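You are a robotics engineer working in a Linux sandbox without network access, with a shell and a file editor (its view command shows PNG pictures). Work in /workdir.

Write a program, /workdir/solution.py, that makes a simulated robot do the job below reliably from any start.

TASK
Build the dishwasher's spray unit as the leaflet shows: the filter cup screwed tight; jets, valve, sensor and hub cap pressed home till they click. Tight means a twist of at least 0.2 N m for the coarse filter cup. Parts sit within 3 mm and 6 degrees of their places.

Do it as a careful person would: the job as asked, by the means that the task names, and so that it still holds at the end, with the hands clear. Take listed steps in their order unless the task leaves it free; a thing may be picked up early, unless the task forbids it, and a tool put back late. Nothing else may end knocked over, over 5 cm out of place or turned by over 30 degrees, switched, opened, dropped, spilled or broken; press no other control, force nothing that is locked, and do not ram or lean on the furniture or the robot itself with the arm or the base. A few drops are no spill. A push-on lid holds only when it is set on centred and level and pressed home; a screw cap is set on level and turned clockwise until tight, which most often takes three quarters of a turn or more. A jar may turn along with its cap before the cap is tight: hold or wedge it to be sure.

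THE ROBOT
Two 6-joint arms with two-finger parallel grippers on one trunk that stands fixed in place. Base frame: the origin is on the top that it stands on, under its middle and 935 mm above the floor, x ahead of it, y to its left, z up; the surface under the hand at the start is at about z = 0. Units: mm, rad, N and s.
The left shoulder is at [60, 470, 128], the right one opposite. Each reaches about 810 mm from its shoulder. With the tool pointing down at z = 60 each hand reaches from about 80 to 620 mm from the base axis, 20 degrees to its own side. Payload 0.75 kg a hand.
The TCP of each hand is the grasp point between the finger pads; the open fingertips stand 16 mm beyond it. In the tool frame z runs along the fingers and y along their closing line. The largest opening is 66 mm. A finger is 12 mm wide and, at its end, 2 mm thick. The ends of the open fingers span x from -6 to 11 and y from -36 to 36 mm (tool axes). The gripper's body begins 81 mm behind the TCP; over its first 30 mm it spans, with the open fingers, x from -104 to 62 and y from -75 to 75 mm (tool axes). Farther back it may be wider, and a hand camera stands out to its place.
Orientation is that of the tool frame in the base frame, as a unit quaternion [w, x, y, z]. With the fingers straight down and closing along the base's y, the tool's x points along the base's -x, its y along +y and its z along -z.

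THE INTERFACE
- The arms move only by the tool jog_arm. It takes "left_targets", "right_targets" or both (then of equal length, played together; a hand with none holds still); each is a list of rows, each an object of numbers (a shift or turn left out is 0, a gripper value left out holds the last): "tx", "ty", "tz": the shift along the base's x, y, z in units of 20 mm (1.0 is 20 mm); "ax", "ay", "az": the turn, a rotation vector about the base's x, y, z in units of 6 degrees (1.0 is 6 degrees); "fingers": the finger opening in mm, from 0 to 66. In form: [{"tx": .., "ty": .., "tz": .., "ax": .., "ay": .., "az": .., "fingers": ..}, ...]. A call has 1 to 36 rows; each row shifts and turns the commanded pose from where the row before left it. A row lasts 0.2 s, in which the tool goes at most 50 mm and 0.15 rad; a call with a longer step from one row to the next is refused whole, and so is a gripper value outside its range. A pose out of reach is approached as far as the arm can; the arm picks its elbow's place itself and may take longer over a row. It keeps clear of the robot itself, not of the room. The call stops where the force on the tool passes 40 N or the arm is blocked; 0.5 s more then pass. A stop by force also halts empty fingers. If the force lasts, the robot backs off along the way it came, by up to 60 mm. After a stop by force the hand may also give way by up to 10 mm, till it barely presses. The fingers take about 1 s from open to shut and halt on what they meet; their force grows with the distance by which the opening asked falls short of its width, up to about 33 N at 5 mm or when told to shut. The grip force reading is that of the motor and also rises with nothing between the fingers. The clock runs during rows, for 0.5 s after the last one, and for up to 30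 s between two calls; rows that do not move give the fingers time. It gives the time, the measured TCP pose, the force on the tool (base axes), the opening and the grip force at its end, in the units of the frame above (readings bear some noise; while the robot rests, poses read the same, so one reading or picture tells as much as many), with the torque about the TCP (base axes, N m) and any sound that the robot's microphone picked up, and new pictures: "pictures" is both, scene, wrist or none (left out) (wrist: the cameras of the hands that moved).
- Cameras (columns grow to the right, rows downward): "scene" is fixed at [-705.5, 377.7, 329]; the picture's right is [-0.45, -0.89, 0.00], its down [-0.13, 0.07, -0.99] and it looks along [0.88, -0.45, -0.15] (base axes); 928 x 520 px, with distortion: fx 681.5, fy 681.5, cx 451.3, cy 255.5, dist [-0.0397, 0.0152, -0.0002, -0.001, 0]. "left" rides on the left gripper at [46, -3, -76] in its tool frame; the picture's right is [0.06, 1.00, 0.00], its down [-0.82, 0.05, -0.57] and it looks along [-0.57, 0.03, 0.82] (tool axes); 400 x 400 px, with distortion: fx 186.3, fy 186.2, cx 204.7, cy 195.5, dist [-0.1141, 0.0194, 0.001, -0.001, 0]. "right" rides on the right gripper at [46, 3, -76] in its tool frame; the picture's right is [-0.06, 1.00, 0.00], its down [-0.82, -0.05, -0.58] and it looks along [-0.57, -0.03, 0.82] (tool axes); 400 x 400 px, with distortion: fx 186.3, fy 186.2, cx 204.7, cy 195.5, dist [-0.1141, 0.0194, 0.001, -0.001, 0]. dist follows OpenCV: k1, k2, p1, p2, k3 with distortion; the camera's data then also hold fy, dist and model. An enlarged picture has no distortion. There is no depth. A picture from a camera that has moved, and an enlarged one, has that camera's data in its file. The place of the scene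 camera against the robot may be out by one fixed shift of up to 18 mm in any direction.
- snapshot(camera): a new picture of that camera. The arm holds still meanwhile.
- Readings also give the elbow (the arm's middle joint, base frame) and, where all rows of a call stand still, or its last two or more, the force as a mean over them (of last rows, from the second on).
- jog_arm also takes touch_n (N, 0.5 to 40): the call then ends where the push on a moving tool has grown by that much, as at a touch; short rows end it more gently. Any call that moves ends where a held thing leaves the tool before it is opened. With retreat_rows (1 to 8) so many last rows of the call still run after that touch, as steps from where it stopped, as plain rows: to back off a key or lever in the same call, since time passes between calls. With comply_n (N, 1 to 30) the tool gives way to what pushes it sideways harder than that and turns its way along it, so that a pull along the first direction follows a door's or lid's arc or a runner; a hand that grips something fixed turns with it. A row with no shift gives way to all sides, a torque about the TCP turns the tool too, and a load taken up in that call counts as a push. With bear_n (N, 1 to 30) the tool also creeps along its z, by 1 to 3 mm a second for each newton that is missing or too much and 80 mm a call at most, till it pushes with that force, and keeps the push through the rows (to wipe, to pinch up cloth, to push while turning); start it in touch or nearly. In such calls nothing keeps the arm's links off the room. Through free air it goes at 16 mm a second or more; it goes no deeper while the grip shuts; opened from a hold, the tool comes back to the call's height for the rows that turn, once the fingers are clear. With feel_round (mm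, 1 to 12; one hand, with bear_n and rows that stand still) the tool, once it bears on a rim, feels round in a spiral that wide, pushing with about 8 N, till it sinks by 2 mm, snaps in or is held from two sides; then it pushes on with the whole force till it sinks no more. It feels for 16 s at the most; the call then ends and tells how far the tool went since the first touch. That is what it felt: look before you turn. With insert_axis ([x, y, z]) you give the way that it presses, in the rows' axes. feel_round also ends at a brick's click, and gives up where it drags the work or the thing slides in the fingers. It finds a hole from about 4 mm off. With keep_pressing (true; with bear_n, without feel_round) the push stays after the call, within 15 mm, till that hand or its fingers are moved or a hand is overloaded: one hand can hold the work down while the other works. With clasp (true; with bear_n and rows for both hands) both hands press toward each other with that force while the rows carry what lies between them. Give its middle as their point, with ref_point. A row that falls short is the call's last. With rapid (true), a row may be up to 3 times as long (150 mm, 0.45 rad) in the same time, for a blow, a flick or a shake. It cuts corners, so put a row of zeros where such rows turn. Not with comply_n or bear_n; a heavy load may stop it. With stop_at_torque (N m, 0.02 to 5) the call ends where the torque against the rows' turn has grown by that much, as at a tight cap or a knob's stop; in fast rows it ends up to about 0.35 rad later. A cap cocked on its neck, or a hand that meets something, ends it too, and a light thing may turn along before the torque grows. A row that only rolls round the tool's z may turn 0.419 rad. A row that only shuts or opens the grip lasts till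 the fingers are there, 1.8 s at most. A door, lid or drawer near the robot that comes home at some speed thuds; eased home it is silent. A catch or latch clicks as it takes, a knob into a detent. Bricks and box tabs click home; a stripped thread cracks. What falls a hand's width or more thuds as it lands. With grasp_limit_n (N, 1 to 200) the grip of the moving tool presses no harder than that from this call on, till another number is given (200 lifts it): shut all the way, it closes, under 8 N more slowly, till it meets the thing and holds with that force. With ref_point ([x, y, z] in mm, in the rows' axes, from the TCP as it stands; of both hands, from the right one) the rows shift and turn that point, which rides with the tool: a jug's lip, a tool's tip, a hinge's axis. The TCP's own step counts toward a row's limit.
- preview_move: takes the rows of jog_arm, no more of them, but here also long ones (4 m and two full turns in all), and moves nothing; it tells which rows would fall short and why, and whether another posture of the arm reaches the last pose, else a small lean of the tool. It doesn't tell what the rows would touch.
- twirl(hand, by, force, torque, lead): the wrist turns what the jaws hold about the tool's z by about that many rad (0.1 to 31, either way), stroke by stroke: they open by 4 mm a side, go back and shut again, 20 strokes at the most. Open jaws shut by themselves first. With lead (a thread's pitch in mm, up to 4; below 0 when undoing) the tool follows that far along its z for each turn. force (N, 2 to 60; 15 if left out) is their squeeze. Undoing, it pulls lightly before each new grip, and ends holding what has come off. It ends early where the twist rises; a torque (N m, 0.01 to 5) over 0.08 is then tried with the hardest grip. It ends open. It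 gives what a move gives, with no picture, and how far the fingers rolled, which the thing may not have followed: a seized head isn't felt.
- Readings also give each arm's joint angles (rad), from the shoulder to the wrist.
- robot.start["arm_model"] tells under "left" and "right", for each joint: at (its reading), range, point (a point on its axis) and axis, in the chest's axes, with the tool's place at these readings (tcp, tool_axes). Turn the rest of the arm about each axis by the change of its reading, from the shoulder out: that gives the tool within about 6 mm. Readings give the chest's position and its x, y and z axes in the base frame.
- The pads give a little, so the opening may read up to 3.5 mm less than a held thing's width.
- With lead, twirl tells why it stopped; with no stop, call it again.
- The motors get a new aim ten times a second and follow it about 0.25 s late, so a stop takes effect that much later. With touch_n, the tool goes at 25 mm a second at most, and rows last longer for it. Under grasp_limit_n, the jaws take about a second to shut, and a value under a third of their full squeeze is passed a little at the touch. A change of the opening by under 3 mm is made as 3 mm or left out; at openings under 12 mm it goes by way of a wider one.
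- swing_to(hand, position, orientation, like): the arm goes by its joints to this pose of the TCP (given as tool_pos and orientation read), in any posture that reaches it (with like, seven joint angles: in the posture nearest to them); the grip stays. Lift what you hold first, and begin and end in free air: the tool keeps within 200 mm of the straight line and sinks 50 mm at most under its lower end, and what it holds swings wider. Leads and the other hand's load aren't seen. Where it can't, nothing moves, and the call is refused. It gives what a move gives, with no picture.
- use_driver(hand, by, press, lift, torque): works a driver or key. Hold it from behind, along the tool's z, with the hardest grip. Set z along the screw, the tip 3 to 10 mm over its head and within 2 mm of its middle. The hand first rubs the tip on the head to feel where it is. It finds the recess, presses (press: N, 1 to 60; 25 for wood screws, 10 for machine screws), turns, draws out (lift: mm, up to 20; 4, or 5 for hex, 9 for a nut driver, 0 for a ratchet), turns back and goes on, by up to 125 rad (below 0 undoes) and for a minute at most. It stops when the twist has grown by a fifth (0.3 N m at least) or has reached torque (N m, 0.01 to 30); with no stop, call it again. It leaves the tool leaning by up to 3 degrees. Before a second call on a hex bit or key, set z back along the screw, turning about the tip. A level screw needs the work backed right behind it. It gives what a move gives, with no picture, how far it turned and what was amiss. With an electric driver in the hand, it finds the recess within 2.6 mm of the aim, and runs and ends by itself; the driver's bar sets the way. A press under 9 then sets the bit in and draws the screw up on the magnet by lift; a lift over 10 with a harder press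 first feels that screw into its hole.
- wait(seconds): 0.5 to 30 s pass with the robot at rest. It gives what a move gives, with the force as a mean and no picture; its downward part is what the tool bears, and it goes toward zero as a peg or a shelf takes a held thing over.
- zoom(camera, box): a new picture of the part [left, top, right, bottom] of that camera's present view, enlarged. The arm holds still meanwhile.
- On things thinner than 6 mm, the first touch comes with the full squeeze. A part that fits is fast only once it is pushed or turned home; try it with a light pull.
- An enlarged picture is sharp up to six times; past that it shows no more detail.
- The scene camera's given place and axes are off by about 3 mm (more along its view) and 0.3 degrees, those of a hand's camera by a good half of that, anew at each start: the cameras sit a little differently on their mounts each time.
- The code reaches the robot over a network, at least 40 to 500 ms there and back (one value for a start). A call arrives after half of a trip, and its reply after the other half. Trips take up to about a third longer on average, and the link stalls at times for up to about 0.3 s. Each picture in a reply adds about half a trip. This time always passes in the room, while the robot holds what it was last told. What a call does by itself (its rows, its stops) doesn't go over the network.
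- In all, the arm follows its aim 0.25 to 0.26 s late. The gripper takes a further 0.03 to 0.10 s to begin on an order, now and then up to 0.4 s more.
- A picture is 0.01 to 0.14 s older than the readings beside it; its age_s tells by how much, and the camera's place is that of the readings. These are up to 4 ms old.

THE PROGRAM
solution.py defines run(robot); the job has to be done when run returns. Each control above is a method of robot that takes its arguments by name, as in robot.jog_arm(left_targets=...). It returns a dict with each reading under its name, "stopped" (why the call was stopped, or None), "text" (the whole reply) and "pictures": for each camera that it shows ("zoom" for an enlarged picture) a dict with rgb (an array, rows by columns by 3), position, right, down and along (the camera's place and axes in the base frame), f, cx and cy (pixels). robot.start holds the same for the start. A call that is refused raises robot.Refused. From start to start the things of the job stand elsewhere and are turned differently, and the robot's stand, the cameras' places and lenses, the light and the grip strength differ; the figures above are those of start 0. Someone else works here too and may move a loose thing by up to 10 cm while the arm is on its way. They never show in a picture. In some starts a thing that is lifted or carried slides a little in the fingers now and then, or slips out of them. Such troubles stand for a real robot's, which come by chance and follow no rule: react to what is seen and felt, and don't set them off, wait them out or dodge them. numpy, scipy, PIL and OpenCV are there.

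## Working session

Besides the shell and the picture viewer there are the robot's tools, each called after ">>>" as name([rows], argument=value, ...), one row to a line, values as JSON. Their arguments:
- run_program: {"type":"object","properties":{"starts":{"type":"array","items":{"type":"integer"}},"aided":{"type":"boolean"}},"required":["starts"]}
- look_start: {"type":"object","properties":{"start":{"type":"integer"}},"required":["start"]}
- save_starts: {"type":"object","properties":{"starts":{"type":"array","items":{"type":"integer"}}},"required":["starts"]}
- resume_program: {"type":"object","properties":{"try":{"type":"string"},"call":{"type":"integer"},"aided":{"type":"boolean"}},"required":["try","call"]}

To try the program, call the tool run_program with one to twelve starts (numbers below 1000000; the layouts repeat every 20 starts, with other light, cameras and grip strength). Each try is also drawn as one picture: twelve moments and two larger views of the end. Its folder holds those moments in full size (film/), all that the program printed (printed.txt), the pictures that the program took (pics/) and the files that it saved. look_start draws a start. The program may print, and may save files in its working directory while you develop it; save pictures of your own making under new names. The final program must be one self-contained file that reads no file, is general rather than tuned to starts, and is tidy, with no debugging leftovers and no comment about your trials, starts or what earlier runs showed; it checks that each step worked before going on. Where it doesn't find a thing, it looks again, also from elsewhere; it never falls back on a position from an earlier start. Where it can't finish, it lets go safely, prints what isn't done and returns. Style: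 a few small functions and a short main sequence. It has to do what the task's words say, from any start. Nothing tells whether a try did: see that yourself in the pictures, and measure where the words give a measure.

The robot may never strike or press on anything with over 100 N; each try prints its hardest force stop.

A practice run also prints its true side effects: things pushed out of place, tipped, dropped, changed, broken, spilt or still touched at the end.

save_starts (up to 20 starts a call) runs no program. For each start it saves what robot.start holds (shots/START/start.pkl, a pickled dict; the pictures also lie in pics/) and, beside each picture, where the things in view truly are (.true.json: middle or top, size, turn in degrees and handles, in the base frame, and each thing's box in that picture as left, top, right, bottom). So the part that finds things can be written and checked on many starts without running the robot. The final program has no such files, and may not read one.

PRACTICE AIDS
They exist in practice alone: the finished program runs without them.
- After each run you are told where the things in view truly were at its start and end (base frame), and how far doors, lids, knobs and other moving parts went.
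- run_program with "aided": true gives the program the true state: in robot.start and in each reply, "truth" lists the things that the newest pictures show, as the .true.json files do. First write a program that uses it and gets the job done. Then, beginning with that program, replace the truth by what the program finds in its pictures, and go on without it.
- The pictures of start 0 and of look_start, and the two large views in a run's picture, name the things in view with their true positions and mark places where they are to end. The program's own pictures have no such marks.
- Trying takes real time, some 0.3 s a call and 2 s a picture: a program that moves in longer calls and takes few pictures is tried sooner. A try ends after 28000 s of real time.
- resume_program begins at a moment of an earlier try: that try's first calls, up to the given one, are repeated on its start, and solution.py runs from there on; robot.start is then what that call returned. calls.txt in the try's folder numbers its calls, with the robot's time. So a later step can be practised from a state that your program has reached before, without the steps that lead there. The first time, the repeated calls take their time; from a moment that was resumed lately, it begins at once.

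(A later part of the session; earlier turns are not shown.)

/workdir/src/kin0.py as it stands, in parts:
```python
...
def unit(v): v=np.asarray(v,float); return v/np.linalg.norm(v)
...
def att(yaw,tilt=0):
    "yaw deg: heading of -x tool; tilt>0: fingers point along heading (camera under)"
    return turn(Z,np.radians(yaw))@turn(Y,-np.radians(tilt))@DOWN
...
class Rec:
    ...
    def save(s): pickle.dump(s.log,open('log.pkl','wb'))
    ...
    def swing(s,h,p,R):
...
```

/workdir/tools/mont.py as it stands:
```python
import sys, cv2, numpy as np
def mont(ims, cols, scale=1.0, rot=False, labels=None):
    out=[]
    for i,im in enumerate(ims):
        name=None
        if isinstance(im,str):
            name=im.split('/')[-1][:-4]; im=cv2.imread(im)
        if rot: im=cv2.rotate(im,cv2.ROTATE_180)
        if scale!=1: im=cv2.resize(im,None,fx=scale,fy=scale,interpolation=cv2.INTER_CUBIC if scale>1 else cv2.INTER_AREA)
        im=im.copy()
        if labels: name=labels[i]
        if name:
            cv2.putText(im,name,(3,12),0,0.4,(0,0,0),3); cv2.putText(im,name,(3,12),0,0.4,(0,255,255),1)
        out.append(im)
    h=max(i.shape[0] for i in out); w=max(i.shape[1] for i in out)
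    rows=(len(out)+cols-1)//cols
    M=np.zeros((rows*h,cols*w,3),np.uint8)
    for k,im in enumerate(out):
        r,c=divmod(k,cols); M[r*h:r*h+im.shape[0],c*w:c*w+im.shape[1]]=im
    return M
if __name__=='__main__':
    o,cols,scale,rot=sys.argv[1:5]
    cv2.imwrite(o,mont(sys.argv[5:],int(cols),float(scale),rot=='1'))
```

>>> run_program(starts=[0,4,7,11], aided=true)

```text
start 0: the program ran to its end; ended at 36 s after 42 calls; force stops 0; side effects: none; picture: runs/003_start0/film.png
truly, at the start (base frame, mm): dishwasher sump middle [299.0, -115.0, 67.0], turned -90.0 degrees; fine filter tube middle [248.0, -315.0, 23.0], turned -54.0 degrees; flat strainer middle [395.0, -461.0, 10.0], turned -94.0 degrees; hub seal middle [365.0, 116.0, 4.0], turned 113.0 degrees; bearing ring middle [234.0, -484.0, 5.0], turned -91.0 degrees; bare spray arm middle [502.0, -278.0, 9.0], turned -89.0 degrees; thrust ring middle [425.0, -157.0, 4.0], turned -156.0 degrees; drain check valve middle [221.0, 86.0, 12.0], turned -88.0 degrees; water sensor middle [265.0, 218.0, 10.0], turned 98.0 degrees; coarse filter cup middle [248.0, -417.0, 26.0], turned -49.0 degrees; wash jet middle [304.0, 330.0, 7.0], turned 71.0 degrees; wash jet middle [366.0, 53.0, 7.0], turned -7.0 degrees; drive jet middle [293.0, 36.0, 7.0], turned -87.0 degrees; wash jet middle [365.0, 199.0, 7.0], turned -37.0 degrees; wash jet middle [262.0, 76.0, 7.0], turned -105.0 degrees; wash jet middle [331.0, 164.0, 7.0], turned 7.0 degrees
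truly, at the end (base frame, mm): dishwasher sump middle [299.0, -115.0, 67.0], turned -90.0 degrees; fine filter tube middle [248.0, -315.0, 23.0], turned -54.0 degrees; flat strainer middle [395.0, -461.0, 10.0], turned -94.0 degrees; hub seal middle [365.0, 116.0, 4.0], turned 113.0 degrees; bearing ring middle [234.0, -484.0, 5.0], turned -91.0 degrees; bare spray arm middle [502.0, -278.0, 9.0], turned -89.0 degrees; thrust ring middle [425.0, -157.0, 4.0], turned -156.0 degrees; drain check valve middle [221.0, 86.0, 12.0], turned -88.0 degrees; water sensor middle [265.0, 218.0, 10.0], turned 98.0 degrees; coarse filter cup middle [248.0, -417.0, 26.0], turned -49.0 degrees; wash jet middle [304.0, 330.0, 7.0], turned 71.0 degrees; wash jet middle [366.0, 53.0, 7.0], turned -7.0 degrees; drive jet middle [293.0, 36.0, 7.0], turned -87.0 degrees; wash jet middle [365.0, 199.0, 7.0], turned -37.0 degrees; wash jet middle [262.0, 76.0, 7.0], turned -105.0 degrees; wash jet middle [331.0, 164.0, 7.0], turned 7.0 degrees
 [-1.5  0.7  0.8] None F [-1.2, -2.2, -3.0] t 31.8 real 1.4
snap real 1.0
taken [{'name': 'dishwasher sump', 'centre': [299.0, -115.0, 67.0], 'size': [220.0, 157.0, 135.0], 'yaw': -90.0, 'tilt': 0, 'foot_top_z': [0.0, 135.0]}, {'name': 'fine filter tube', 'centre': [248.0, -315.0, 23.0], 'size': [52.0, 52.0, 47.0], 'yaw': -54.0, 'tilt': 0, 'foot_top_z': [0.0, 47.0]}, {'name': 'flat strainer', 'centre': [395.0, -461.0, 10.0], 'size': [158.0, 118.0, 21.0], 'yaw': -94.0, 'tilt': 0, 'foot_top_z': [0.0, 21.0]}, {'name': 'hub seal', 'centre': [365.0, 116.0, 4.0], 'size': [32.0, 30.0, 8.0], 'yaw': 113.0, 'tilt': 0, 'foot_top_z': [0.0, 8.0]}, {'name': 'bearing ring', 'centre': [234.0, -484.0, 5.0], 'size': [36.0, 34.0, 10.0], 'yaw': -91.0, 'tilt': 0, 'foot_top_z':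 [0.0, 10.0]}, {'name': 'bare spray arm', 'centre': [502.0, -278.0, 9.0], 'size': [340.0, 44.0, 18.0], 'yaw': -89.0, 'tilt': 0, 'foot_top_z': [0.0, 18.0]}, {'name': 'thrust ring', 'centre': [425.0, -157.0, 4.0], 'size': [30.0, 29.0, 8.0], 'yaw': -156.0, 'tilt': 0, 'foot_top_z': [0.0, 8.0]}, {'name': 'drain check valve', 'centre': [221.0, 86.0, 12.0], 'size': [20.0, 20.0, 24.0], 'yaw': -88.0, 'tilt': 0, 'foot_top_z': [0.0, 24.0]}, {'name': 'water sensor', 'centre': [265.0, 218.0, 10.0], 'size': [20.0, 20.0, 28.0], 'yaw': 98.0, 'tilt': 90, 'foot_top_z': [0.0, 20.0]}, {'name': 'coarse filter cup', 'centre': [248.0, -417.0, 26.0], 'size': [58.0, 58.0, 70.0], 'yaw': -49.0, 'tilt': 78, 'foot_top_z': [-13.0, 64.0]}, {'name': 'wash jet', 'centre': [112.0, -98.0, 7.0], 'size': [14.0, 14.0, 19.0], 'yaw': 74.0, 'tilt': 90, 'foot_top_z': [0.0, 14.0]}, {'name': 'wash jet', 'centre': [304.0, 330.0, 7.0], 'size': [14.0, 14.0, 19.0], 'yaw': 71.0, 'tilt': 90, 'foot_top_z': [0.0, 14.0]}, {'name': 'wash jet', 'centre': [366.0, 53.0, 7.0], 'size': [14.0, 14.0, 19.0], 'yaw': -7.0, 'tilt': 90, 'foot_top_z': [0.0, 14.0]}, {'name': 'drive jet', 'centre': [293.0, 36.0, 7.0], 'size': [14.0, 14.0, 19.0], 'yaw': -87.0, 'tilt': 90, 'foot_top_z': [0.0, 14.0]}, {'name': 'wash jet', 'centre': [365.0, 199.0, 7.0], 'size': [14.0, 14.0, 19.0], 'yaw': -37.0, 'tilt': 90, 'foot_top_z': [0.0, 14.0]}, {'name': 'wash jet', 'centre': [262.0, 76.0, 7.0], 'size': [14.0, 14.0, 19.0], 'yaw': -105.0, 'tilt': 90, 'foot_top_z': [0.0, 14.0]}]
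37 swing right [ 400 -330  200] err [-3.5 -0.4 -7. ] [-0.6  1.1  0.8] None F [-5.0, -1.7, -2.2] t 33.7 real 0.9
40 swing left [330 190  80] err [-1.   1.8 -3.2] [0.4 0.2 0.6] None F [-1.1, 0.7, 0.8] t 35.6 real 0.9

start 4: the program ran to its end; ended at 39 s after 42 calls; force stops 0; side effects: none; picture: runs/003_start4/film.png
truly, at the start (base frame, mm): dishwasher sump middle [274.0, -113.0, 67.0], turned -89.0 degrees; fine filter tube middle [416.0, -303.0, 23.0], turned 115.0 degrees; flat strainer middle [407.0, -478.0, 10.0], turned -80.0 degrees; hub seal middle [336.0, 255.0, 4.0], turned 172.0 degrees; bearing ring middle [235.0, -463.0, 5.0], turned -86.0 degrees; bare spray arm middle [523.0, -257.0, 9.0], turned -91.0 degrees; thrust ring middle [346.0, -311.0, 4.0], turned 73.0 degrees; drain check valve middle [226.0, 105.0, 12.0], turned -76.0 degrees; water sensor middle [351.0, 73.0, 10.0], turned 177.0 degrees; coarse filter cup middle [265.0, -348.0, 26.0], turned 51.0 degrees; wash jet middle [462.0, -41.0, 7.0], turned 11.0 degrees; wash jet middle [306.0, 66.0, 7.0], turned 115.0 degrees; wash jet middle [275.0, 105.0, 7.0], turned -6.0 degrees; drive jet middle [303.0, 174.0, 7.0], turned 19.0 degrees; wash jet middle [343.0, 163.0, 7.0], turned 65.0 degrees; wash jet middle [457.0, -158.0, 7.0], turned 140.0 degrees
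truly, at the end (base frame, mm): dishwasher sump middle [274.0, -113.0, 67.0], turned -89.0 degrees; fine filter tube middle [416.0, -303.0, 23.0], turned 115.0 degrees; flat strainer middle [407.0, -478.0, 10.0], turned -80.0 degrees; hub seal middle [336.0, 255.0, 4.0], turned 172.0 degrees; bare spray arm middle [523.0, -257.0, 9.0], turned -91.0 degrees; thrust ring middle [346.0, -311.0, 4.0], turned 73.0 degrees; drain check valve middle [226.0, 105.0, 12.0], turned -76.0 degrees; water sensor middle [351.0, 73.0, 10.0], turned 177.0 degrees; coarse filter cup middle [265.0, -348.0, 26.0], turned 51.0 degrees; wash jet middle [462.0, -41.0, 7.0], turned 11.0 degrees; wash jet middle [306.0, 66.0, 7.0], turned 115.0 degrees; wash jet middle [275.0, 105.0, 7.0], turned -6.0 degrees; drive jet middle [303.0, 174.0, 7.0], turned 19.0 degrees; wash jet middle [343.0, 163.0, 7.0], turned 65.0 degrees; wash jet middle [457.0, -158.0, 7.0], turned 140.0 degrees; wash jet middle [394.0, 279.0, 7.0], turned -83.0 degrees
-10.4] [-1.6  0.6  0.8] None F [-0.8, -1.6, -1.7] t 34.1 real 1.3
snap real 1.1
taken [{'name': 'dishwasher sump', 'centre': [274.0, -113.0, 67.0], 'size': [220.0, 157.0, 135.0], 'yaw': -89.0, 'tilt': 0, 'foot_top_z': [0.0, 135.0]}, {'name': 'fine filter tube', 'centre': [416.0, -303.0, 23.0], 'size': [52.0, 52.0, 47.0], 'yaw': 115.0, 'tilt': 0, 'foot_top_z': [0.0, 47.0]}, {'name': 'flat strainer', 'centre': [407.0, -478.0, 10.0], 'size': [158.0, 118.0, 21.0], 'yaw': -80.0, 'tilt': 0, 'foot_top_z': [0.0, 21.0]}, {'name': 'hub seal', 'centre': [336.0, 255.0, 4.0], 'size': [32.0, 30.0, 8.0], 'yaw': 172.0, 'tilt': 0, 'foot_top_z': [0.0, 8.0]}, {'name': 'bare spray arm', 'centre': [523.0, -257.0, 9.0], 'size': [340.0, 44.0, 18.0], 'yaw': -91.0, 'tilt': 0, 'foot_top_z':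 [0.0, 18.0]}, {'name': 'thrust ring', 'centre': [346.0, -311.0, 4.0], 'size': [30.0, 29.0, 8.0], 'yaw': 73.0, 'tilt': 0, 'foot_top_z': [0.0, 8.0]}, {'name': 'drain check valve', 'centre': [226.0, 105.0, 12.0], 'size': [20.0, 20.0, 24.0], 'yaw': -76.0, 'tilt': 0, 'foot_top_z': [0.0, 24.0]}, {'name': 'water sensor', 'centre': [351.0, 73.0, 10.0], 'size': [20.0, 20.0, 28.0], 'yaw': 177.0, 'tilt': 90, 'foot_top_z': [0.0, 20.0]}, {'name': 'coarse filter cup', 'centre': [265.0, -348.0, 26.0], 'size': [58.0, 58.0, 70.0], 'yaw': 51.0, 'tilt': 78, 'foot_top_z': [-20.0, 72.0]}, {'name': 'wash jet', 'centre': [462.0, -41.0, 7.0], 'size': [14.0, 14.0, 19.0], 'yaw': 11.0, 'tilt': 90, 'foot_top_z': [0.0, 14.0]}, {'name': 'wash jet', 'centre': [306.0, 66.0, 7.0], 'size': [14.0, 14.0, 19.0], 'yaw': 115.0, 'tilt': 90, 'foot_top_z': [0.0, 14.0]}, {'name': 'wash jet', 'centre': [275.0, 105.0, 7.0], 'size': [14.0, 14.0, 19.0], 'yaw': -6.0, 'tilt': 90, 'foot_top_z': [0.0, 14.0]}, {'name': 'drive jet', 'centre': [303.0, 174.0, 7.0], 'size': [14.0, 14.0, 19.0], 'yaw': 19.0, 'tilt': 90, 'foot_top_z': [0.0, 14.0]}, {'name': 'wash jet', 'centre': [343.0, 163.0, 7.0], 'size': [14.0, 14.0, 19.0], 'yaw': 65.0, 'tilt': 90, 'foot_top_z': [0.0, 14.0]}, {'name': 'wash jet', 'centre': [457.0, -158.0, 7.0], 'size': [14.0, 14.0, 19.0], 'yaw': 140.0, 'tilt': 90, 'foot_top_z': [0.0, 14.0]}, {'name': 'wash jet', 'centre': [394.0, 279.0, 7.0], 'size': [14.0, 14.0, 19.0], 'yaw': -83.0, 'tilt': 90, 'foot_top_z': [0.0, 14.0]}]
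37 swing right [ 400 -330  200] err [-4.  -1.3 -7.5] [-0.4  1.1  0.6] None F [-3.9, -0.9, -1.5] t 36.3 real 0.9
40 swing left [330 190  80] err [-0.3  1.6 -2. ] [0.5 0.2 0.5] None F [0.0, 0.0, 1.3] t 38.4 real 0.9

start 7: the program ran to its end; ended at 39 s after 42 calls; force stops 0; side effects: none; picture: runs/003_start7/film.png
truly, at the start (base frame, mm): dishwasher sump middle [291.0, -112.0, 67.0], turned -89.0 degrees; fine filter tube middle [320.0, -272.0, 23.0], turned 104.0 degrees; flat strainer middle [423.0, -473.0, 10.0], turned -94.0 degrees; hub seal middle [357.0, 60.0, 4.0], turned -21.0 degrees; bearing ring middle [235.0, -466.0, 5.0], turned -100.0 degrees; bare spray arm middle [495.0, -205.0, 9.0], turned -91.0 degrees; thrust ring middle [412.0, -265.0, 4.0], turned -80.0 degrees; drain check valve middle [229.0, 87.0, 12.0], turned -96.0 degrees; water sensor middle [293.0, 100.0, 10.0], turned -64.0 degrees; coarse filter cup middle [226.0, -375.0, 26.0], turned 163.0 degrees; wash jet middle [98.0, -76.0, 7.0], turned 136.0 degrees; wash jet middle [314.0, 249.0, 7.0], turned -175.0 degrees; wash jet middle [299.0, 57.0, 7.0], turned 162.0 degrees; drive jet middle [379.0, 144.0, 7.0], turned -127.0 degrees; wash jet middle [322.0, 207.0, 7.0], turned -61.0 degrees; wash jet middle [324.0, 154.0, 7.0], turned 90.0 degrees
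truly, at the end (base frame, mm): dishwasher sump middle [291.0, -112.0, 67.0], turned -89.0 degrees; fine filter tube middle [320.0, -272.0, 23.0], turned 104.0 degrees; flat strainer middle [423.0, -473.0, 10.0], turned -94.0 degrees; hub seal middle [357.0, 60.0, 4.0], turned -21.0 degrees; bearing ring middle [235.0, -466.0, 5.0], turned -100.0 degrees; bare spray arm middle [495.0, -205.0, 9.0], turned -91.0 degrees; thrust ring middle [412.0, -265.0, 4.0], turned -80.0 degrees; drain check valve middle [229.0, 87.0, 12.0], turned -96.0 degrees; water sensor middle [293.0, 100.0, 10.0], turned -64.0 degrees; coarse filter cup middle [226.0, -375.0, 26.0], turned 163.0 degrees; wash jet middle [98.0, -76.0, 7.0], turned 136.0 degrees; wash jet middle [314.0, 249.0, 7.0], turned -175.0 degrees; wash jet middle [299.0, 57.0, 7.0], turned 162.0 degrees; drive jet middle [379.0, 144.0, 7.0], turned -127.0 degrees; wash jet middle [322.0, 207.0, 7.0], turned -61.0 degrees; wash jet middle [324.0, 154.0, 7.0], turned 90.0 degrees
.7  0.8  0.7] None F [-0.1, -0.3, -2.6] t 34.1 real 1.3
snap real 1.0
taken [{'name': 'dishwasher sump', 'centre': [291.0, -112.0, 67.0], 'size': [220.0, 157.0, 135.0], 'yaw': -89.0, 'tilt': 0, 'foot_top_z': [0.0, 135.0]}, {'name': 'fine filter tube', 'centre': [320.0, -272.0, 23.0], 'size': [52.0, 52.0, 47.0], 'yaw': 104.0, 'tilt': 0, 'foot_top_z': [0.0, 47.0]}, {'name': 'flat strainer', 'centre': [423.0, -473.0, 10.0], 'size': [158.0, 118.0, 21.0], 'yaw': -94.0, 'tilt': 0, 'foot_top_z': [0.0, 21.0]}, {'name': 'hub seal', 'centre': [357.0, 60.0, 4.0], 'size': [32.0, 30.0, 8.0], 'yaw': -21.0, 'tilt': 0, 'foot_top_z': [0.0, 8.0]}, {'name': 'bearing ring', 'centre': [235.0, -466.0, 5.0], 'size': [36.0, 34.0, 10.0], 'yaw': -100.0, 'tilt': 0, 'foot_top_z':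 [0.0, 10.0]}, {'name': 'bare spray arm', 'centre': [495.0, -205.0, 9.0], 'size': [340.0, 44.0, 18.0], 'yaw': -91.0, 'tilt': 0, 'foot_top_z': [0.0, 18.0]}, {'name': 'thrust ring', 'centre': [412.0, -265.0, 4.0], 'size': [30.0, 29.0, 8.0], 'yaw': -80.0, 'tilt': 0, 'foot_top_z': [0.0, 8.0]}, {'name': 'drain check valve', 'centre': [229.0, 87.0, 12.0], 'size': [20.0, 20.0, 24.0], 'yaw': -96.0, 'tilt': 0, 'foot_top_z': [0.0, 24.0]}, {'name': 'water sensor', 'centre': [293.0, 100.0, 10.0], 'size': [20.0, 20.0, 28.0], 'yaw': -64.0, 'tilt': 90, 'foot_top_z': [0.0, 20.0]}, {'name': 'coarse filter cup', 'centre': [226.0, -375.0, 26.0], 'size': [58.0, 58.0, 70.0], 'yaw': 163.0, 'tilt': 78, 'foot_top_z': [-19.0, 71.0]}, {'name': 'wash jet', 'centre': [98.0, -76.0, 7.0], 'size': [14.0, 14.0, 19.0], 'yaw': 136.0, 'tilt': 90, 'foot_top_z': [0.0, 14.0]}, {'name': 'wash jet', 'centre': [314.0, 249.0, 7.0], 'size': [14.0, 14.0, 19.0], 'yaw': -175.0, 'tilt': 90, 'foot_top_z': [0.0, 14.0]}, {'name': 'wash jet', 'centre': [299.0, 57.0, 7.0], 'size': [14.0, 14.0, 19.0], 'yaw': 162.0, 'tilt': 90, 'foot_top_z': [0.0, 14.0]}, {'name': 'drive jet', 'centre': [379.0, 144.0, 7.0], 'size': [14.0, 14.0, 19.0], 'yaw': -127.0, 'tilt': 90, 'foot_top_z': [0.0, 14.0]}, {'name': 'wash jet', 'centre': [322.0, 207.0, 7.0], 'size': [14.0, 14.0, 19.0], 'yaw': -61.0, 'tilt': 90, 'foot_top_z': [0.0, 14.0]}, {'name': 'wash jet', 'centre': [324.0, 154.0, 7.0], 'size': [14.0, 14.0, 19.0], 'yaw': 90.0, 'tilt': 90, 'foot_top_z': [0.0, 14.0]}]
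37 swing right [ 400 -330  200] err [-3.9 -0.1 -7.4] [-0.6  1.2  0.4] None F [-4.0, -1.6, -2.6] t 36.3 real 0.9
40 swing left [330 190  80] err [ 0.1  1.6 -2.8] [0.5 0.1 0.9] None F [0.0, -0.5, 1.7] t 38.4 real 0.8

start 11: the program ran to its end; ended at 47 s after 42 calls; force stops 0; side effects: none; picture: runs/003_start11/film.png
truly, at the start (base frame, mm): dishwasher sump middle [286.0, -87.0, 67.0], turned -89.0 degrees; fine filter tube middle [243.0, -330.0, 23.0], turned -77.0 degrees; flat strainer middle [409.0, -468.0, 10.0], turned -93.0 degrees; hub seal middle [369.0, 95.0, 4.0], turned -164.0 degrees; bearing ring middle [284.0, -246.0, 5.0], turned -176.0 degrees; bare spray arm middle [537.0, -245.0, 9.0], turned -91.0 degrees; thrust ring middle [431.0, -199.0, 4.0], turned -105.0 degrees; drain check valve middle [221.0, 74.0, 12.0], turned -70.0 degrees; water sensor middle [352.0, 220.0, 10.0], turned 59.0 degrees; coarse filter cup middle [213.0, -428.0, 26.0], turned -157.0 degrees; wash jet middle [104.0, -76.0, 7.0], turned -172.0 degrees; wash jet middle [262.0, 153.0, 7.0], turned 74.0 degrees; wash jet middle [110.0, 86.0, 7.0], turned -134.0 degrees; drive jet middle [268.0, 58.0, 7.0], turned 71.0 degrees; wash jet middle [398.0, 197.0, 7.0], turned -132.0 degrees; wash jet middle [267.0, 349.0, 7.0], turned -53.0 degrees
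truly, at the end (base frame, mm): dishwasher sump middle [286.0, -87.0, 67.0], turned -89.0 degrees; fine filter tube middle [243.0, -330.0, 23.0], turned -77.0 degrees; flat strainer middle [409.0, -468.0, 10.0], turned -93.0 degrees; hub seal middle [369.0, 95.0, 4.0], turned -164.0 degrees; bearing ring middle [284.0, -246.0, 5.0], turned -176.0 degrees; bare spray arm middle [537.0, -245.0, 9.0], turned -91.0 degrees; thrust ring middle [431.0, -199.0, 4.0], turned -105.0 degrees; drain check valve middle [221.0, 74.0, 12.0], turned -70.0 degrees; water sensor middle [352.0, 220.0, 10.0], turned 59.0 degrees; coarse filter cup middle [213.0, -428.0, 26.0], turned -157.0 degrees; wash jet middle [104.0, -76.0, 7.0], turned -172.0 degrees; wash jet middle [262.0, 153.0, 7.0], turned 74.0 degrees; wash jet middle [110.0, 86.0, 7.0], turned -134.0 degrees; drive jet middle [268.0, 58.0, 7.0], turned 71.0 degrees; wash jet middle [398.0, 197.0, 7.0], turned -132.0 degrees; wash jet middle [267.0, 349.0, 7.0], turned -53.0 degrees
1.9  0.7  0.7] None F [-1.2, 0.0, -3.5] t 40.1 real 1.6
snap real 0.8
taken [{'name': 'dishwasher sump', 'centre': [286.0, -87.0, 67.0], 'size': [220.0, 157.0, 135.0], 'yaw': -89.0, 'tilt': 0, 'foot_top_z': [0.0, 135.0]}, {'name': 'fine filter tube', 'centre': [243.0, -330.0, 23.0], 'size': [52.0, 52.0, 47.0], 'yaw': -77.0, 'tilt': 0, 'foot_top_z': [0.0, 47.0]}, {'name': 'flat strainer', 'centre': [409.0, -468.0, 10.0], 'size': [158.0, 118.0, 21.0], 'yaw': -93.0, 'tilt': 0, 'foot_top_z': [0.0, 21.0]}, {'name': 'hub seal', 'centre': [369.0, 95.0, 4.0], 'size': [32.0, 30.0, 8.0], 'yaw': -164.0, 'tilt': 0, 'foot_top_z': [0.0, 8.0]}, {'name': 'bearing ring', 'centre': [284.0, -246.0, 5.0], 'size': [36.0, 34.0, 10.0], 'yaw': -176.0, 'tilt': 0, 'foot_top_z':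 [0.0, 10.0]}, {'name': 'bare spray arm', 'centre': [537.0, -245.0, 9.0], 'size': [340.0, 44.0, 18.0], 'yaw': -91.0, 'tilt': 0, 'foot_top_z': [0.0, 18.0]}, {'name': 'thrust ring', 'centre': [431.0, -199.0, 4.0], 'size': [30.0, 29.0, 8.0], 'yaw': -105.0, 'tilt': 0, 'foot_top_z': [0.0, 8.0]}, {'name': 'drain check valve', 'centre': [221.0, 74.0, 12.0], 'size': [20.0, 20.0, 24.0], 'yaw': -70.0, 'tilt': 0, 'foot_top_z': [0.0, 24.0]}, {'name': 'water sensor', 'centre': [352.0, 220.0, 10.0], 'size': [20.0, 20.0, 28.0], 'yaw': 59.0, 'tilt': 90, 'foot_top_z': [0.0, 20.0]}, {'name': 'coarse filter cup', 'centre': [213.0, -428.0, 26.0], 'size': [58.0, 58.0, 70.0], 'yaw': -157.0, 'tilt': 78, 'foot_top_z': [-12.0, 64.0]}, {'name': 'wash jet', 'centre': [104.0, -76.0, 7.0], 'size': [14.0, 14.0, 19.0], 'yaw': -172.0, 'tilt': 90, 'foot_top_z': [0.0, 14.0]}, {'name': 'wash jet', 'centre': [262.0, 153.0, 7.0], 'size': [14.0, 14.0, 19.0], 'yaw': 74.0, 'tilt': 90, 'foot_top_z': [0.0, 14.0]}, {'name': 'wash jet', 'centre': [110.0, 86.0, 7.0], 'size': [14.0, 14.0, 19.0], 'yaw': -134.0, 'tilt': 90, 'foot_top_z': [0.0, 14.0]}, {'name': 'drive jet', 'centre': [268.0, 58.0, 7.0], 'size': [14.0, 14.0, 19.0], 'yaw': 71.0, 'tilt': 90, 'foot_top_z': [0.0, 14.0]}, {'name': 'wash jet', 'centre': [398.0, 197.0, 7.0], 'size': [14.0, 14.0, 19.0], 'yaw': -132.0, 'tilt': 90, 'foot_top_z': [0.0, 14.0]}, {'name': 'wash jet', 'centre': [267.0, 349.0, 7.0], 'size': [14.0, 14.0, 19.0], 'yaw': -53.0, 'tilt': 90, 'foot_top_z': [0.0, 14.0]}]
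37 swing right [ 400 -330  200] err [-3.9 -0.1 -7.6] [-0.5  1.   0.6] None F [-4.0, -0.9, -1.9] t 43.0 real 1.0
40 swing left [330 190  80] err [ 0.8  1.8 -2.2] [0.3 0.3 0.5] None F [0.8, 0.4, 2.6] t 45.6 real 0.9
```

```bash
cd /workdir; ls runs; cut -c1-260 runs/003_start0/printed.txt; python3 -c "
import pickle,glob
for f in sorted(glob.glob('runs/*/log.pkl')):
    l=pickle.load(open(f,'rb')); print(f,l[0][3],l[-1][3])"
```

```text
002_start0
003_start0
003_start11
003_start4
003_start7
(array([339.94394418,  92.40571544, 233.87284022]), array([[-0.99983392,  0.00954955, -0.01552196],
       [ 0.0092756 ,  0.99980161,  0.01762667],
       [ 0.01568721,  0.01747977, -0.99972415]])) (array([340.1,  92.7, 234.1]), array([[-0.99987002,  0.00812481, -0.01392597],
       [ 0.00787285,  0.99980603,  0.01805336],
       [ 0.01406995,  0.01794138, -0.99974004]]))
(array([ 352.95940543, -223.24369686,  235.46808625]), array([[-0.99987688, -0.00509222, -0.01484263],
       [-0.0049068 ,  0.99990981, -0.01250177],
       [ 0.01490495, -0.0124274 , -0.99981168]])) (array([ 352.6, -223.5,  235.7]), array([[-0.99985402, -0.00609534, -0.01596226],
       [-0.00590336,  0.99991001, -0.01204669],
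       [ 0.01603425, -0.0119507 , -0.99980002]]))
1 jog left [  0. 150.   0.] moved [  1.3 147.    2.2] at [341.4 239.7 236.3] [-0.2  0.1  0.2] None F [4.0, -3.8, 2.7] op 66.0 t 1.6 real 0.8 
clock: 1.6
left_tool_pos: [341.4, 239.7, 236.3]
left_orientation: [-0.008, 0.002, 1.0, 0.007]
left_ft_force: [4.0, -3.8, 2.7]
left_moment: [0.01, 0.04, 0.06]
left_opening: 66.0
left_gripper_force: 0.0
left_joint angles: [0.686, 0.028, 0.0, 1.51, 0.0, 1.625, 0.682]
left_elbow: [113.0, 427.1, 426.0]
right_tool_pos: [352.7, -223.5, 235.7]
right_orientation: [-0.007, -0.003, 1.0, -0.006]
right_ft_force: [-0.9, -0.6, -0.1]
right_moment: [0.06, 0.02, 0.01]
right_opening: 66.0
right_gripper_force: 0.1
right_joint angles: [0.7, 0.093, 0.0, 1.431, 0.0, 1.637, 0.695]
right_elbow: [127.1, -413.8, 420.8]
left joints allow a turn about the tool's z of: [3.665, -2.269]
chest position: [0.0, 0.1, 128.0]
chest axes: [[1.0, 0.0, 0.0], [0.0, 1.0, 0.0], [0.0, 0.0, 1.0]]
['stopped', 'text', 'clock', 'left_tool_pos', 'left_orientation', 'left_ft_force', 'left_moment', 'left_opening', 'left_gripper_force', 'left_joint angles', 'left_elbow', 'right_tool_pos', 'right_orientation', 'right_ft_force', 'right_moment', 'right_opening',
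2 jog right [0. 0. 0.] moved [0.  0.1 0. ] at [ 352.7 -223.4  235.7] [0. 0. 0.] None F [-1.2, -1.3, -0.1] op 66.0 t 2.5 real 0.4 
3 jog right [0. 0. 0.] moved [0. 0. 0.] at [ 352.7 -223.4  235.7] [0. 0. 0.] None F [0.4, -0.8, -0.5] op 66.0 t 3.3 real 0.4 
4 jog right [1. 0. 0.] moved [0.  0.  0.1] at [ 352.7 -223.4  235.8] [0. 0. 0.] None F [-2.0, -2.3, -0.9] op 66.0 t 4.2 real 0.4 
5 jog right [1. 0. 0.] moved [ 0.  -0.1  0. ] at [ 352.7 -223.5  235.8] [0. 0. 0.] None F [-1.9, -1.3, -1.8] op 66.0 t 5.0 real 0.4 
6 jog right [1. 0. 0.] moved [ 0.3  0.2 -0.6] at [ 353.  -223.3  235.2] [-0.1  0.2 -0. ] None F [-4.3, -2.9, -2.8] op 66.0 t 5.9 real 0.8 
7 jog right [1. 0. 0.] moved [0.1 0.  0.1] at [ 353.1 -223.3  235.3] [ 0.  -0.1  0. ] None F [-2.4, -2.7, -1.9] op 66.0 t 6.7 real 0.4 
8 jog right [1. 0. 0.] moved [0.9 0.  0.3] at [ 354.  -223.3  235.6] [-0.   0.1 -0. ] None F [-4.3, -2.6, -3.8] op 66.0 t 7.6 real 0.4 
9 jog right [-1.  0.  0.] moved [0.2 0.  0.1] at [ 354.2 -223.3  235.7] [0. 0. 0.] None F [-4.6, -3.3, -2.8] op 66.0 t 8.5 real 0.4 
10 jog right [-1.  0.  0.] moved [0.1 0.  0.1] at [ 354.3 -223.3  235.8] [ 0.  -0.1  0. ] None F [-1.1, -0.5, -0.2] op 66.0 t 9.4 real 0.4 
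11 jog right [-1.  0.  0.] moved [0. 0. 0.] at [ 354.3 -223.3  235.8] [0. 0. 0.] None F [-1.0, -0.1, -0.8] op 66.0 t 10.2 real 0.4 
12 jog right [-1.  0.  0.] moved [0.2 0.2 0. ] at [ 354.5 -223.1  235.8] [0. 0. 0.] None F [1.4, 1.8, 1.3] op 66.0 t 11.1 real 0.8 
13 jog right [-1.  0.  0.] moved [ 0.   0.  -0.4] at [ 354.5 -223.1  235.4] [0. 0. 0.] None F [2.8, 2.6, 3.1] op 66.0 t 11.9 real 0.5 
14 jog right [ 0.  0. -2.] moved [ 0.3 -0.1 -1.5] at [ 354.8 -223.2  233.9] [0. 0. 0.] None F [3.8, 2.8, 2.4] op 66.0 t 12.8 real 0.4 
15 jog right [ 0.  0. -2.] moved [-0.3  0.1 -2.2] at [ 354.5 -223.1  231.7] [0. 0. 0.] None F [3.2, 2.7, 2.5] op 66.0 t 13.6 real 0.5 
16 jog right [ 0.  0. -2.] moved [-0.3  0.  -1.9] at [ 354.2 -223.1  229.8] [-0.   0.1 -0. ] None F [3.2, 2.6, 2.2] op 66.0 t 14.5 real 0.4 
17 jog right [ 0.  0. -2.] moved [ 0.2 -0.1 -2.2] at [ 354.4 -223.2  227.6] [ 0.  -0.1  0. ] None F [4.3, 3.1, 1.0] op 66.0 t 15.4 real 0.5 
18 jog right [0. 0. 2.] moved [-0.6 -0.3 -0.5] at [ 353.8 -223.5  227.1] [-0.2  0.2  0. ] None F [1.9, 1.1, -0.8] op 66.0 t 16.2 real 0.8 
19 jog right [0. 0. 2.] moved [-1.3 -1.2  0.1] at [ 352.5 -224.7  227.2] [-0.1  0.3 -0.1] None F [-0.9, -0.8, -2.5] op 66.0 t 17.1 real 0.4 
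20 jog right [0. 0. 2.] moved [-0.1  0.1  1.9] at [ 352.4 -224.6  229.1] [0. 0. 0.] None F [-1.5, -1.6, -3.2] op 66.0 t 17.9 real 0.4 
21 jog right [0. 0. 2.] moved [0.1 0.1 1.8] at [ 352.5 -224.5  230.9] [-0.1 -0.1  0.1] None F [-3.1, -1.4, -3.1] op 66.0 t 18.8 real 0.4 
22 jog right [0. 5. 0.] moved [0.1 2.7 3.8] at [ 352.6 -221.8  234.7] [ 0.5 -0.3 -0.1] None F [-4.3, -3.4, -3.3] op 66.0 t 19.6 real 0.4 
23 jog right [0. 5. 0.] moved [-0.1  5.3  0.2] at [ 352.5 -216.5  234.9] [-0.1  0.   0.1] None F [-3.7, -3.8, -2.7] op 66.0 t 20.5 real 0.5 
24 jog right [ 0. -5.  0.] moved [0.1 0.1 0.2] at [ 352.6 -216.4  235.1] [0. 0. 0.] None F [2.4, 1.1, 0.5] op 66.0 t 21.3 real 0.8 
25 jog right [ 0. -5.  0.] moved [ 0.2 -3.6 -2.2] at [ 352.8 -220.   232.9] [-0.1  0.1  0. ] None F [4.0, 4.2, 2.0] op 66.0 t 22.2 real 0.4 
26 swing right [ 330 -115  230] err [ 1.9 -2.5 -8.7] [-1.   0.7 -0.1] None F [-6.8, -6.9, -3.6] t 23.8 real 0.8
snap real 0.6
28 swing right [ 300 -115  230] err [  2.3   2.6 -14.6] [-1.5  1.  -0.8] None F [5.6, 8.1, 2.7] t 25.5 real 0.8
snap real 0.6
30 swing right [ 300 -115  230] err [  2.9   1.7 -14. ] [-1.6  1.  -0.6] None F [4.1, 7.3, 2.8] t 27.1 real 1.1
snap real 0.6
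32 swing right [ 250 -150  220] err [ 1.6  0.  -7.9] [-0.9  0.6 -1. ] None F [1.5, 4.2, 2.2] t 29.2 real 1.1
snap real 0.6
34 swing right [ 250 -200  200] err [-3.2 -2.2 -7.8] [-1.5  0.7  0.8] None F [-1.2, -2.2, -3.0] t 31.8 real 1.4
snap real 1.0
taken [{'name': 'dishwasher sump', 'centre': [299.0, -115.0, 67.0], 'size': [220.0, 157.0, 135.0], 'yaw': -90.0, 'tilt': 0, 'foot_top_z': [0.0, 135.0]}, {'name': 'fine filter tube', 'centre': [248.0, -315.0, 23.0], 'size': [52.0, 52.0, 47.0], 'yaw': -54.0, 'ti
37 swing right [ 400 -330  200] err [-3.5 -0.4 -7. ] [-0.6  1.1  0.8] None F [-5.0, -1.7, -2.2] t 33.7 real 0.9
40 swing left [330 190  80] err [-1.   1.8 -3.2] [0.4 0.2 0.6] None F [-1.1, 0.7, 0.8] t 35.6 real 0.9
runs/003_start0/log.pkl 1798721442.8562675 1798721469.7980149
runs/003_start11/log.pkl 1798721442.6373973 1798721474.744143
runs/003_start4/log.pkl 1798721442.5141823 1798721471.194833
runs/003_start7/log.pkl 1798721442.6892047 1798721470.9246044
```

```bash
cd /workdir; P=runs/003_start0/pics; ls $P | grep png; python3 tools/mont.py tmp/a.png 4 1 1 $(ls $P/*_right.png | tail -n +2) $P/*8_zoom.png $(ls $P/*_left.png | tail -1); python3 tools/mont.py tmp/b.png 1 1 0 $(ls $P/*_zoom.png | head -1) $(ls runs/003_start11/pics/*_zoom.png | head -1)
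```

```text
000_left.png
000_right.png
000_scene.png
031_right.png
033_right.png
036_right.png
038_right.png
041_right.png
042_zoom.png
044_right.png
045_zoom.png
047_left.png
048_zoom.png
```

View /workdir/tmp/a.png

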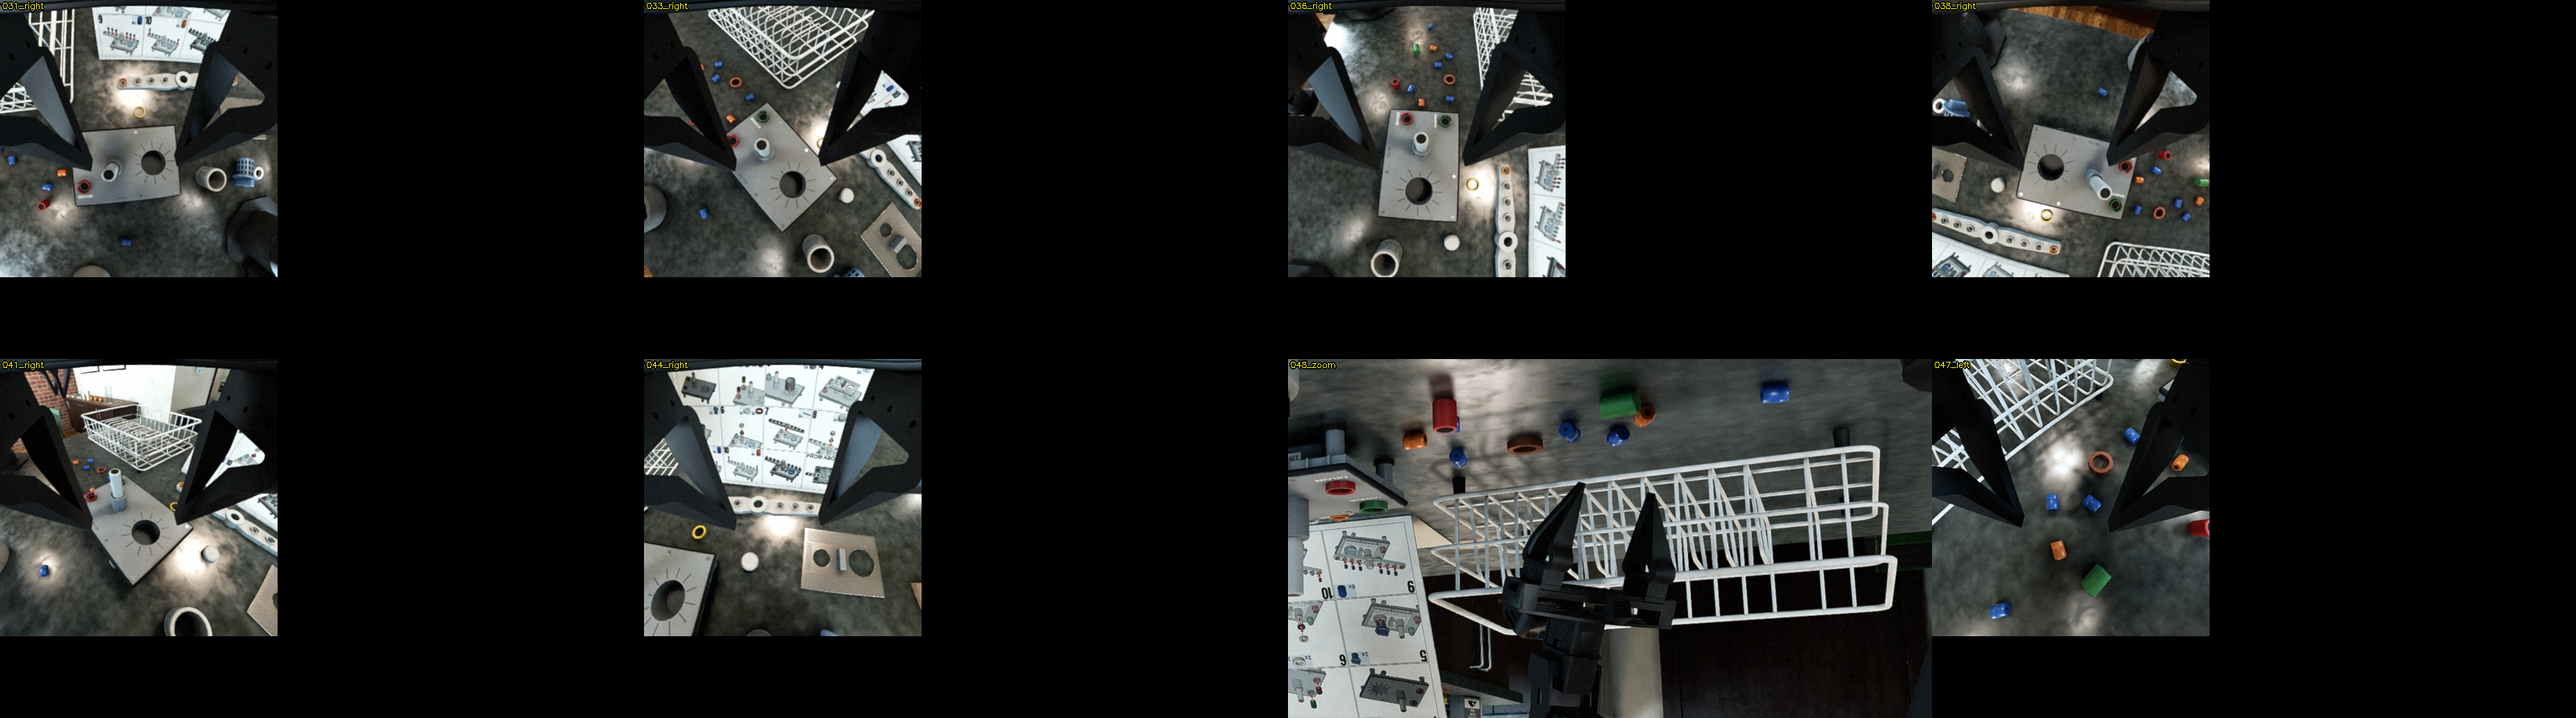

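View /workdir/tmp/b.png

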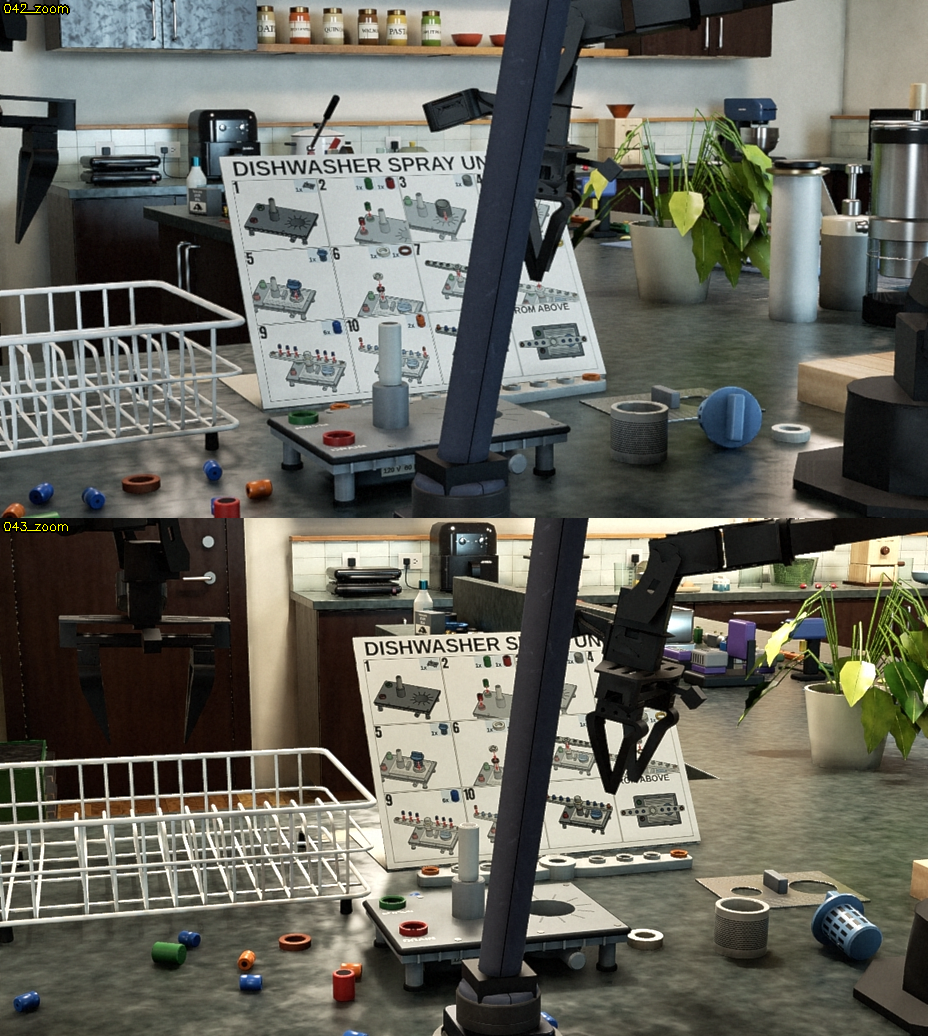

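```bash
cd /workdir; cat >> src/kin0.py <<'E'
_LOG=open('log.txt','w')
def print(*a): _LOG.write(' '.join(str(x) for x in a)+'\n'); _LOG.flush()
CAMP={'left':np.array([46,-3,-76.]),'right':np.array([46,3,-76.])}
def proj(pic,P):
    d=np.atleast_2d(P)-pic['position']; z=d@pic['along']; x=d@pic['right']/z; y=d@pic['down']/z
    k=pic.get('dist',[0]*5); r2=x*x+y*y; g=1+k[0]*r2+k[1]*r2*r2
    return np.c_[pic['f']*(x*g+2*k[2]*x*y+k[3]*(r2+2*x*x))+pic['cx'],pic.get('fy',pic['f'])*(y*g+2*k[3]*x*y+k[2]*(r2+2*y*y))+pic['cy']]
def keep(name,r,cam):
    cv2.imwrite(name+'.png',r['pictures'][cam]['rgb'][...,::-1])
def snap(b,h,name=''):
    r=b.snapshot(camera=h); keep('v%03d%s'%(len(b.log)-1,name),r,h); return r['pictures'][h]
def zoomat(b,h,uv,half,name=''):
    u,v=np.clip(uv,half,400-half) if h!='scene' else uv
    r=b.zoom(camera=h,box=[int(u-half),int(v-half),int(u+half),int(v+half)]); keep('z%03d%s'%(len(b.log)-1,name),r,'zoom'); return r['pictures']['zoom']
def viewpose(h,P,yaw,tilt,dist):
    R=att(yaw,tilt); return np.asarray(P)-R@(CAMP[h]+dist*unit([-.45,0,.89])),R
E
cat > src/e2.py <<'E'
def run(robot):
    b=Rec(robot)
    try: main(b)
    finally: b.save()
def close(b,h,P,yaw,tilt,dist,half,name,col=True):
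    p,R=viewpose(h,P,yaw,tilt,dist)
    if p[2]<150: b.swing(h,np.r_[p[:2],170],R)
    if b.swing(h,p+Z*6,R):
        pic=snap(b,h,name); uv=proj(pic,np.array(P,float))[0]
        if col:
            im=pic['rgb'].astype(float); m=((im.max(2)-im.min(2))>0.45*im.max(2)+15).astype(np.uint8)
            n,l,st,c=cv2.connectedComponentsWithStats(m); c=c[1:][st[1:,4]>60]
            if len(c): uv=c[np.argmin(np.linalg.norm(c-uv,axis=1))]
        zoomat(b,h,uv,half,name)
    if p[2]<150: b.swing(h,np.r_[p[:2],170],R)
def main(b):
    L='left'; Rr='right'
    for nm,P,yaws in (('jet',(331,164,7),(0,180,-90)),('djet',(293,36,7),(-90,)),('dj2',(325,222,7),(-35,145)),('sensor',(265,218,10),(-80,100,10)),('valve',(221,86,12),(-70,))):
        for y in yaws: close(b,L,P,y,10,190,33,nm)
    close(b,L,(365,116,4),-50,-5,170,40,'seal')
    close(b,L,(340,-25,45),-70,0,170,40,'gring')
    close(b,L,(260,-25,45),-70,-15,170,40,'rring')
    b.swing(L,np.array([280,330,230]),att(-30))
    close(b,Rr,(248,-315,23),40,5,230,55,'tube',0)
    close(b,Rr,(248,-417,26),15,-25,190,65,'cup',0)
    close(b,Rr,(248,-417,26),170,15,260,55,'cup',0)
    close(b,Rr,(234,-484,5),0,-5,230,45,'bring',0)
    close(b,Rr,(395,-461,10),0,-25,170,110,'str',0)
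    close(b,Rr,(385,-275,10),30,10,210,45,'cap',0)
    close(b,Rr,(502,-278,9),0,5,180,55,'hub',0)
    close(b,Rr,(502,-150,9),0,5,180,60,'sock',0)
    close(b,Rr,(300,-80,100),60,10,230,60,'spindle',0)
    close(b,Rr,(300,-170,40),50,0,240,55,'well',0)
    b.swing(Rr,np.array([380,-370,200]),att(0,20)); pic=snap(b,Rr)
    for v in (200,250,300): zoomat(b,Rr,(190,v),50,'leaf')
E
cat src/kin0.py src/e2.py > solution.py
```

```text
(no output)
```

>>> run_program(starts=[0])

```text
start 0: the program ran to its end; ended at 101 s after 113 calls; force stops 0; side effects: none; picture: runs/004_start0/film.png
truly, at the start (base frame, mm): dishwasher sump middle [299.0, -115.0, 67.0], turned -90.0 degrees; fine filter tube middle [248.0, -315.0, 23.0], turned -54.0 degrees; flat strainer middle [395.0, -461.0, 10.0], turned -94.0 degrees; hub seal middle [365.0, 116.0, 4.0], turned 113.0 degrees; bearing ring middle [234.0, -484.0, 5.0], turned -91.0 degrees; bare spray arm middle [502.0, -278.0, 9.0], turned -89.0 degrees; thrust ring middle [425.0, -157.0, 4.0], turned -156.0 degrees; drain check valve middle [221.0, 86.0, 12.0], turned -88.0 degrees; water sensor middle [265.0, 218.0, 10.0], turned 98.0 degrees; coarse filter cup middle [248.0, -417.0, 26.0], turned -49.0 degrees; wash jet middle [304.0, 330.0, 7.0], turned 71.0 degrees; wash jet middle [366.0, 53.0, 7.0], turned -7.0 degrees; drive jet middle [293.0, 36.0, 7.0], turned -87.0 degrees; wash jet middle [365.0, 199.0, 7.0], turned -37.0 degrees; wash jet middle [262.0, 76.0, 7.0], turned -105.0 degrees; wash jet middle [331.0, 164.0, 7.0], turned 7.0 degrees
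truly, at the end (base frame, mm): dishwasher sump middle [299.0, -115.0, 67.0], turned -90.0 degrees; fine filter tube middle [248.0, -315.0, 23.0], turned -54.0 degrees; flat strainer middle [395.0, -461.0, 10.0], turned -94.0 degrees; hub seal middle [365.0, 116.0, 4.0], turned 113.0 degrees; bearing ring middle [234.0, -484.0, 5.0], turned -91.0 degrees; bare spray arm middle [502.0, -278.0, 9.0], turned -89.0 degrees; thrust ring middle [425.0, -157.0, 4.0], turned -156.0 degrees; drain check valve middle [221.0, 86.0, 12.0], turned -88.0 degrees; water sensor middle [265.0, 218.0, 10.0], turned 98.0 degrees; coarse filter cup middle [248.0, -417.0, 26.0], turned -49.0 degrees; wash jet middle [304.0, 330.0, 7.0], turned 71.0 degrees; wash jet middle [366.0, 53.0, 7.0], turned -7.0 degrees; drive jet middle [293.0, 36.0, 7.0], turned -87.0 degrees; wash jet middle [365.0, 199.0, 7.0], turned -37.0 degrees; wash jet middle [262.0, 76.0, 7.0], turned -105.0 degrees; wash jet middle [331.0, 164.0, 7.0], turned 7.0 degrees
```

```bash
cd /workdir; D=$(ls -d runs/*|tail -1); grep -i refus $D/log.txt; python3 tools/mont.py tmp/a.png 4 1 1 $(ls $D/z*.png | head -12); python3 tools/mont.py tmp/b.png 4 1 1 $(ls $D/z*.png | tail -n +13)
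```

```text
refused left [259.37636229 -14.51515626 170.        ] 0 it found no way there; nothing moved
refused left [259.37636229 -14.51515626 132.07806783] 0 it found no way there; nothing moved
refused left [259.37636229 -14.51515626 170.        ] 0 it found no way there; nothing moved
```

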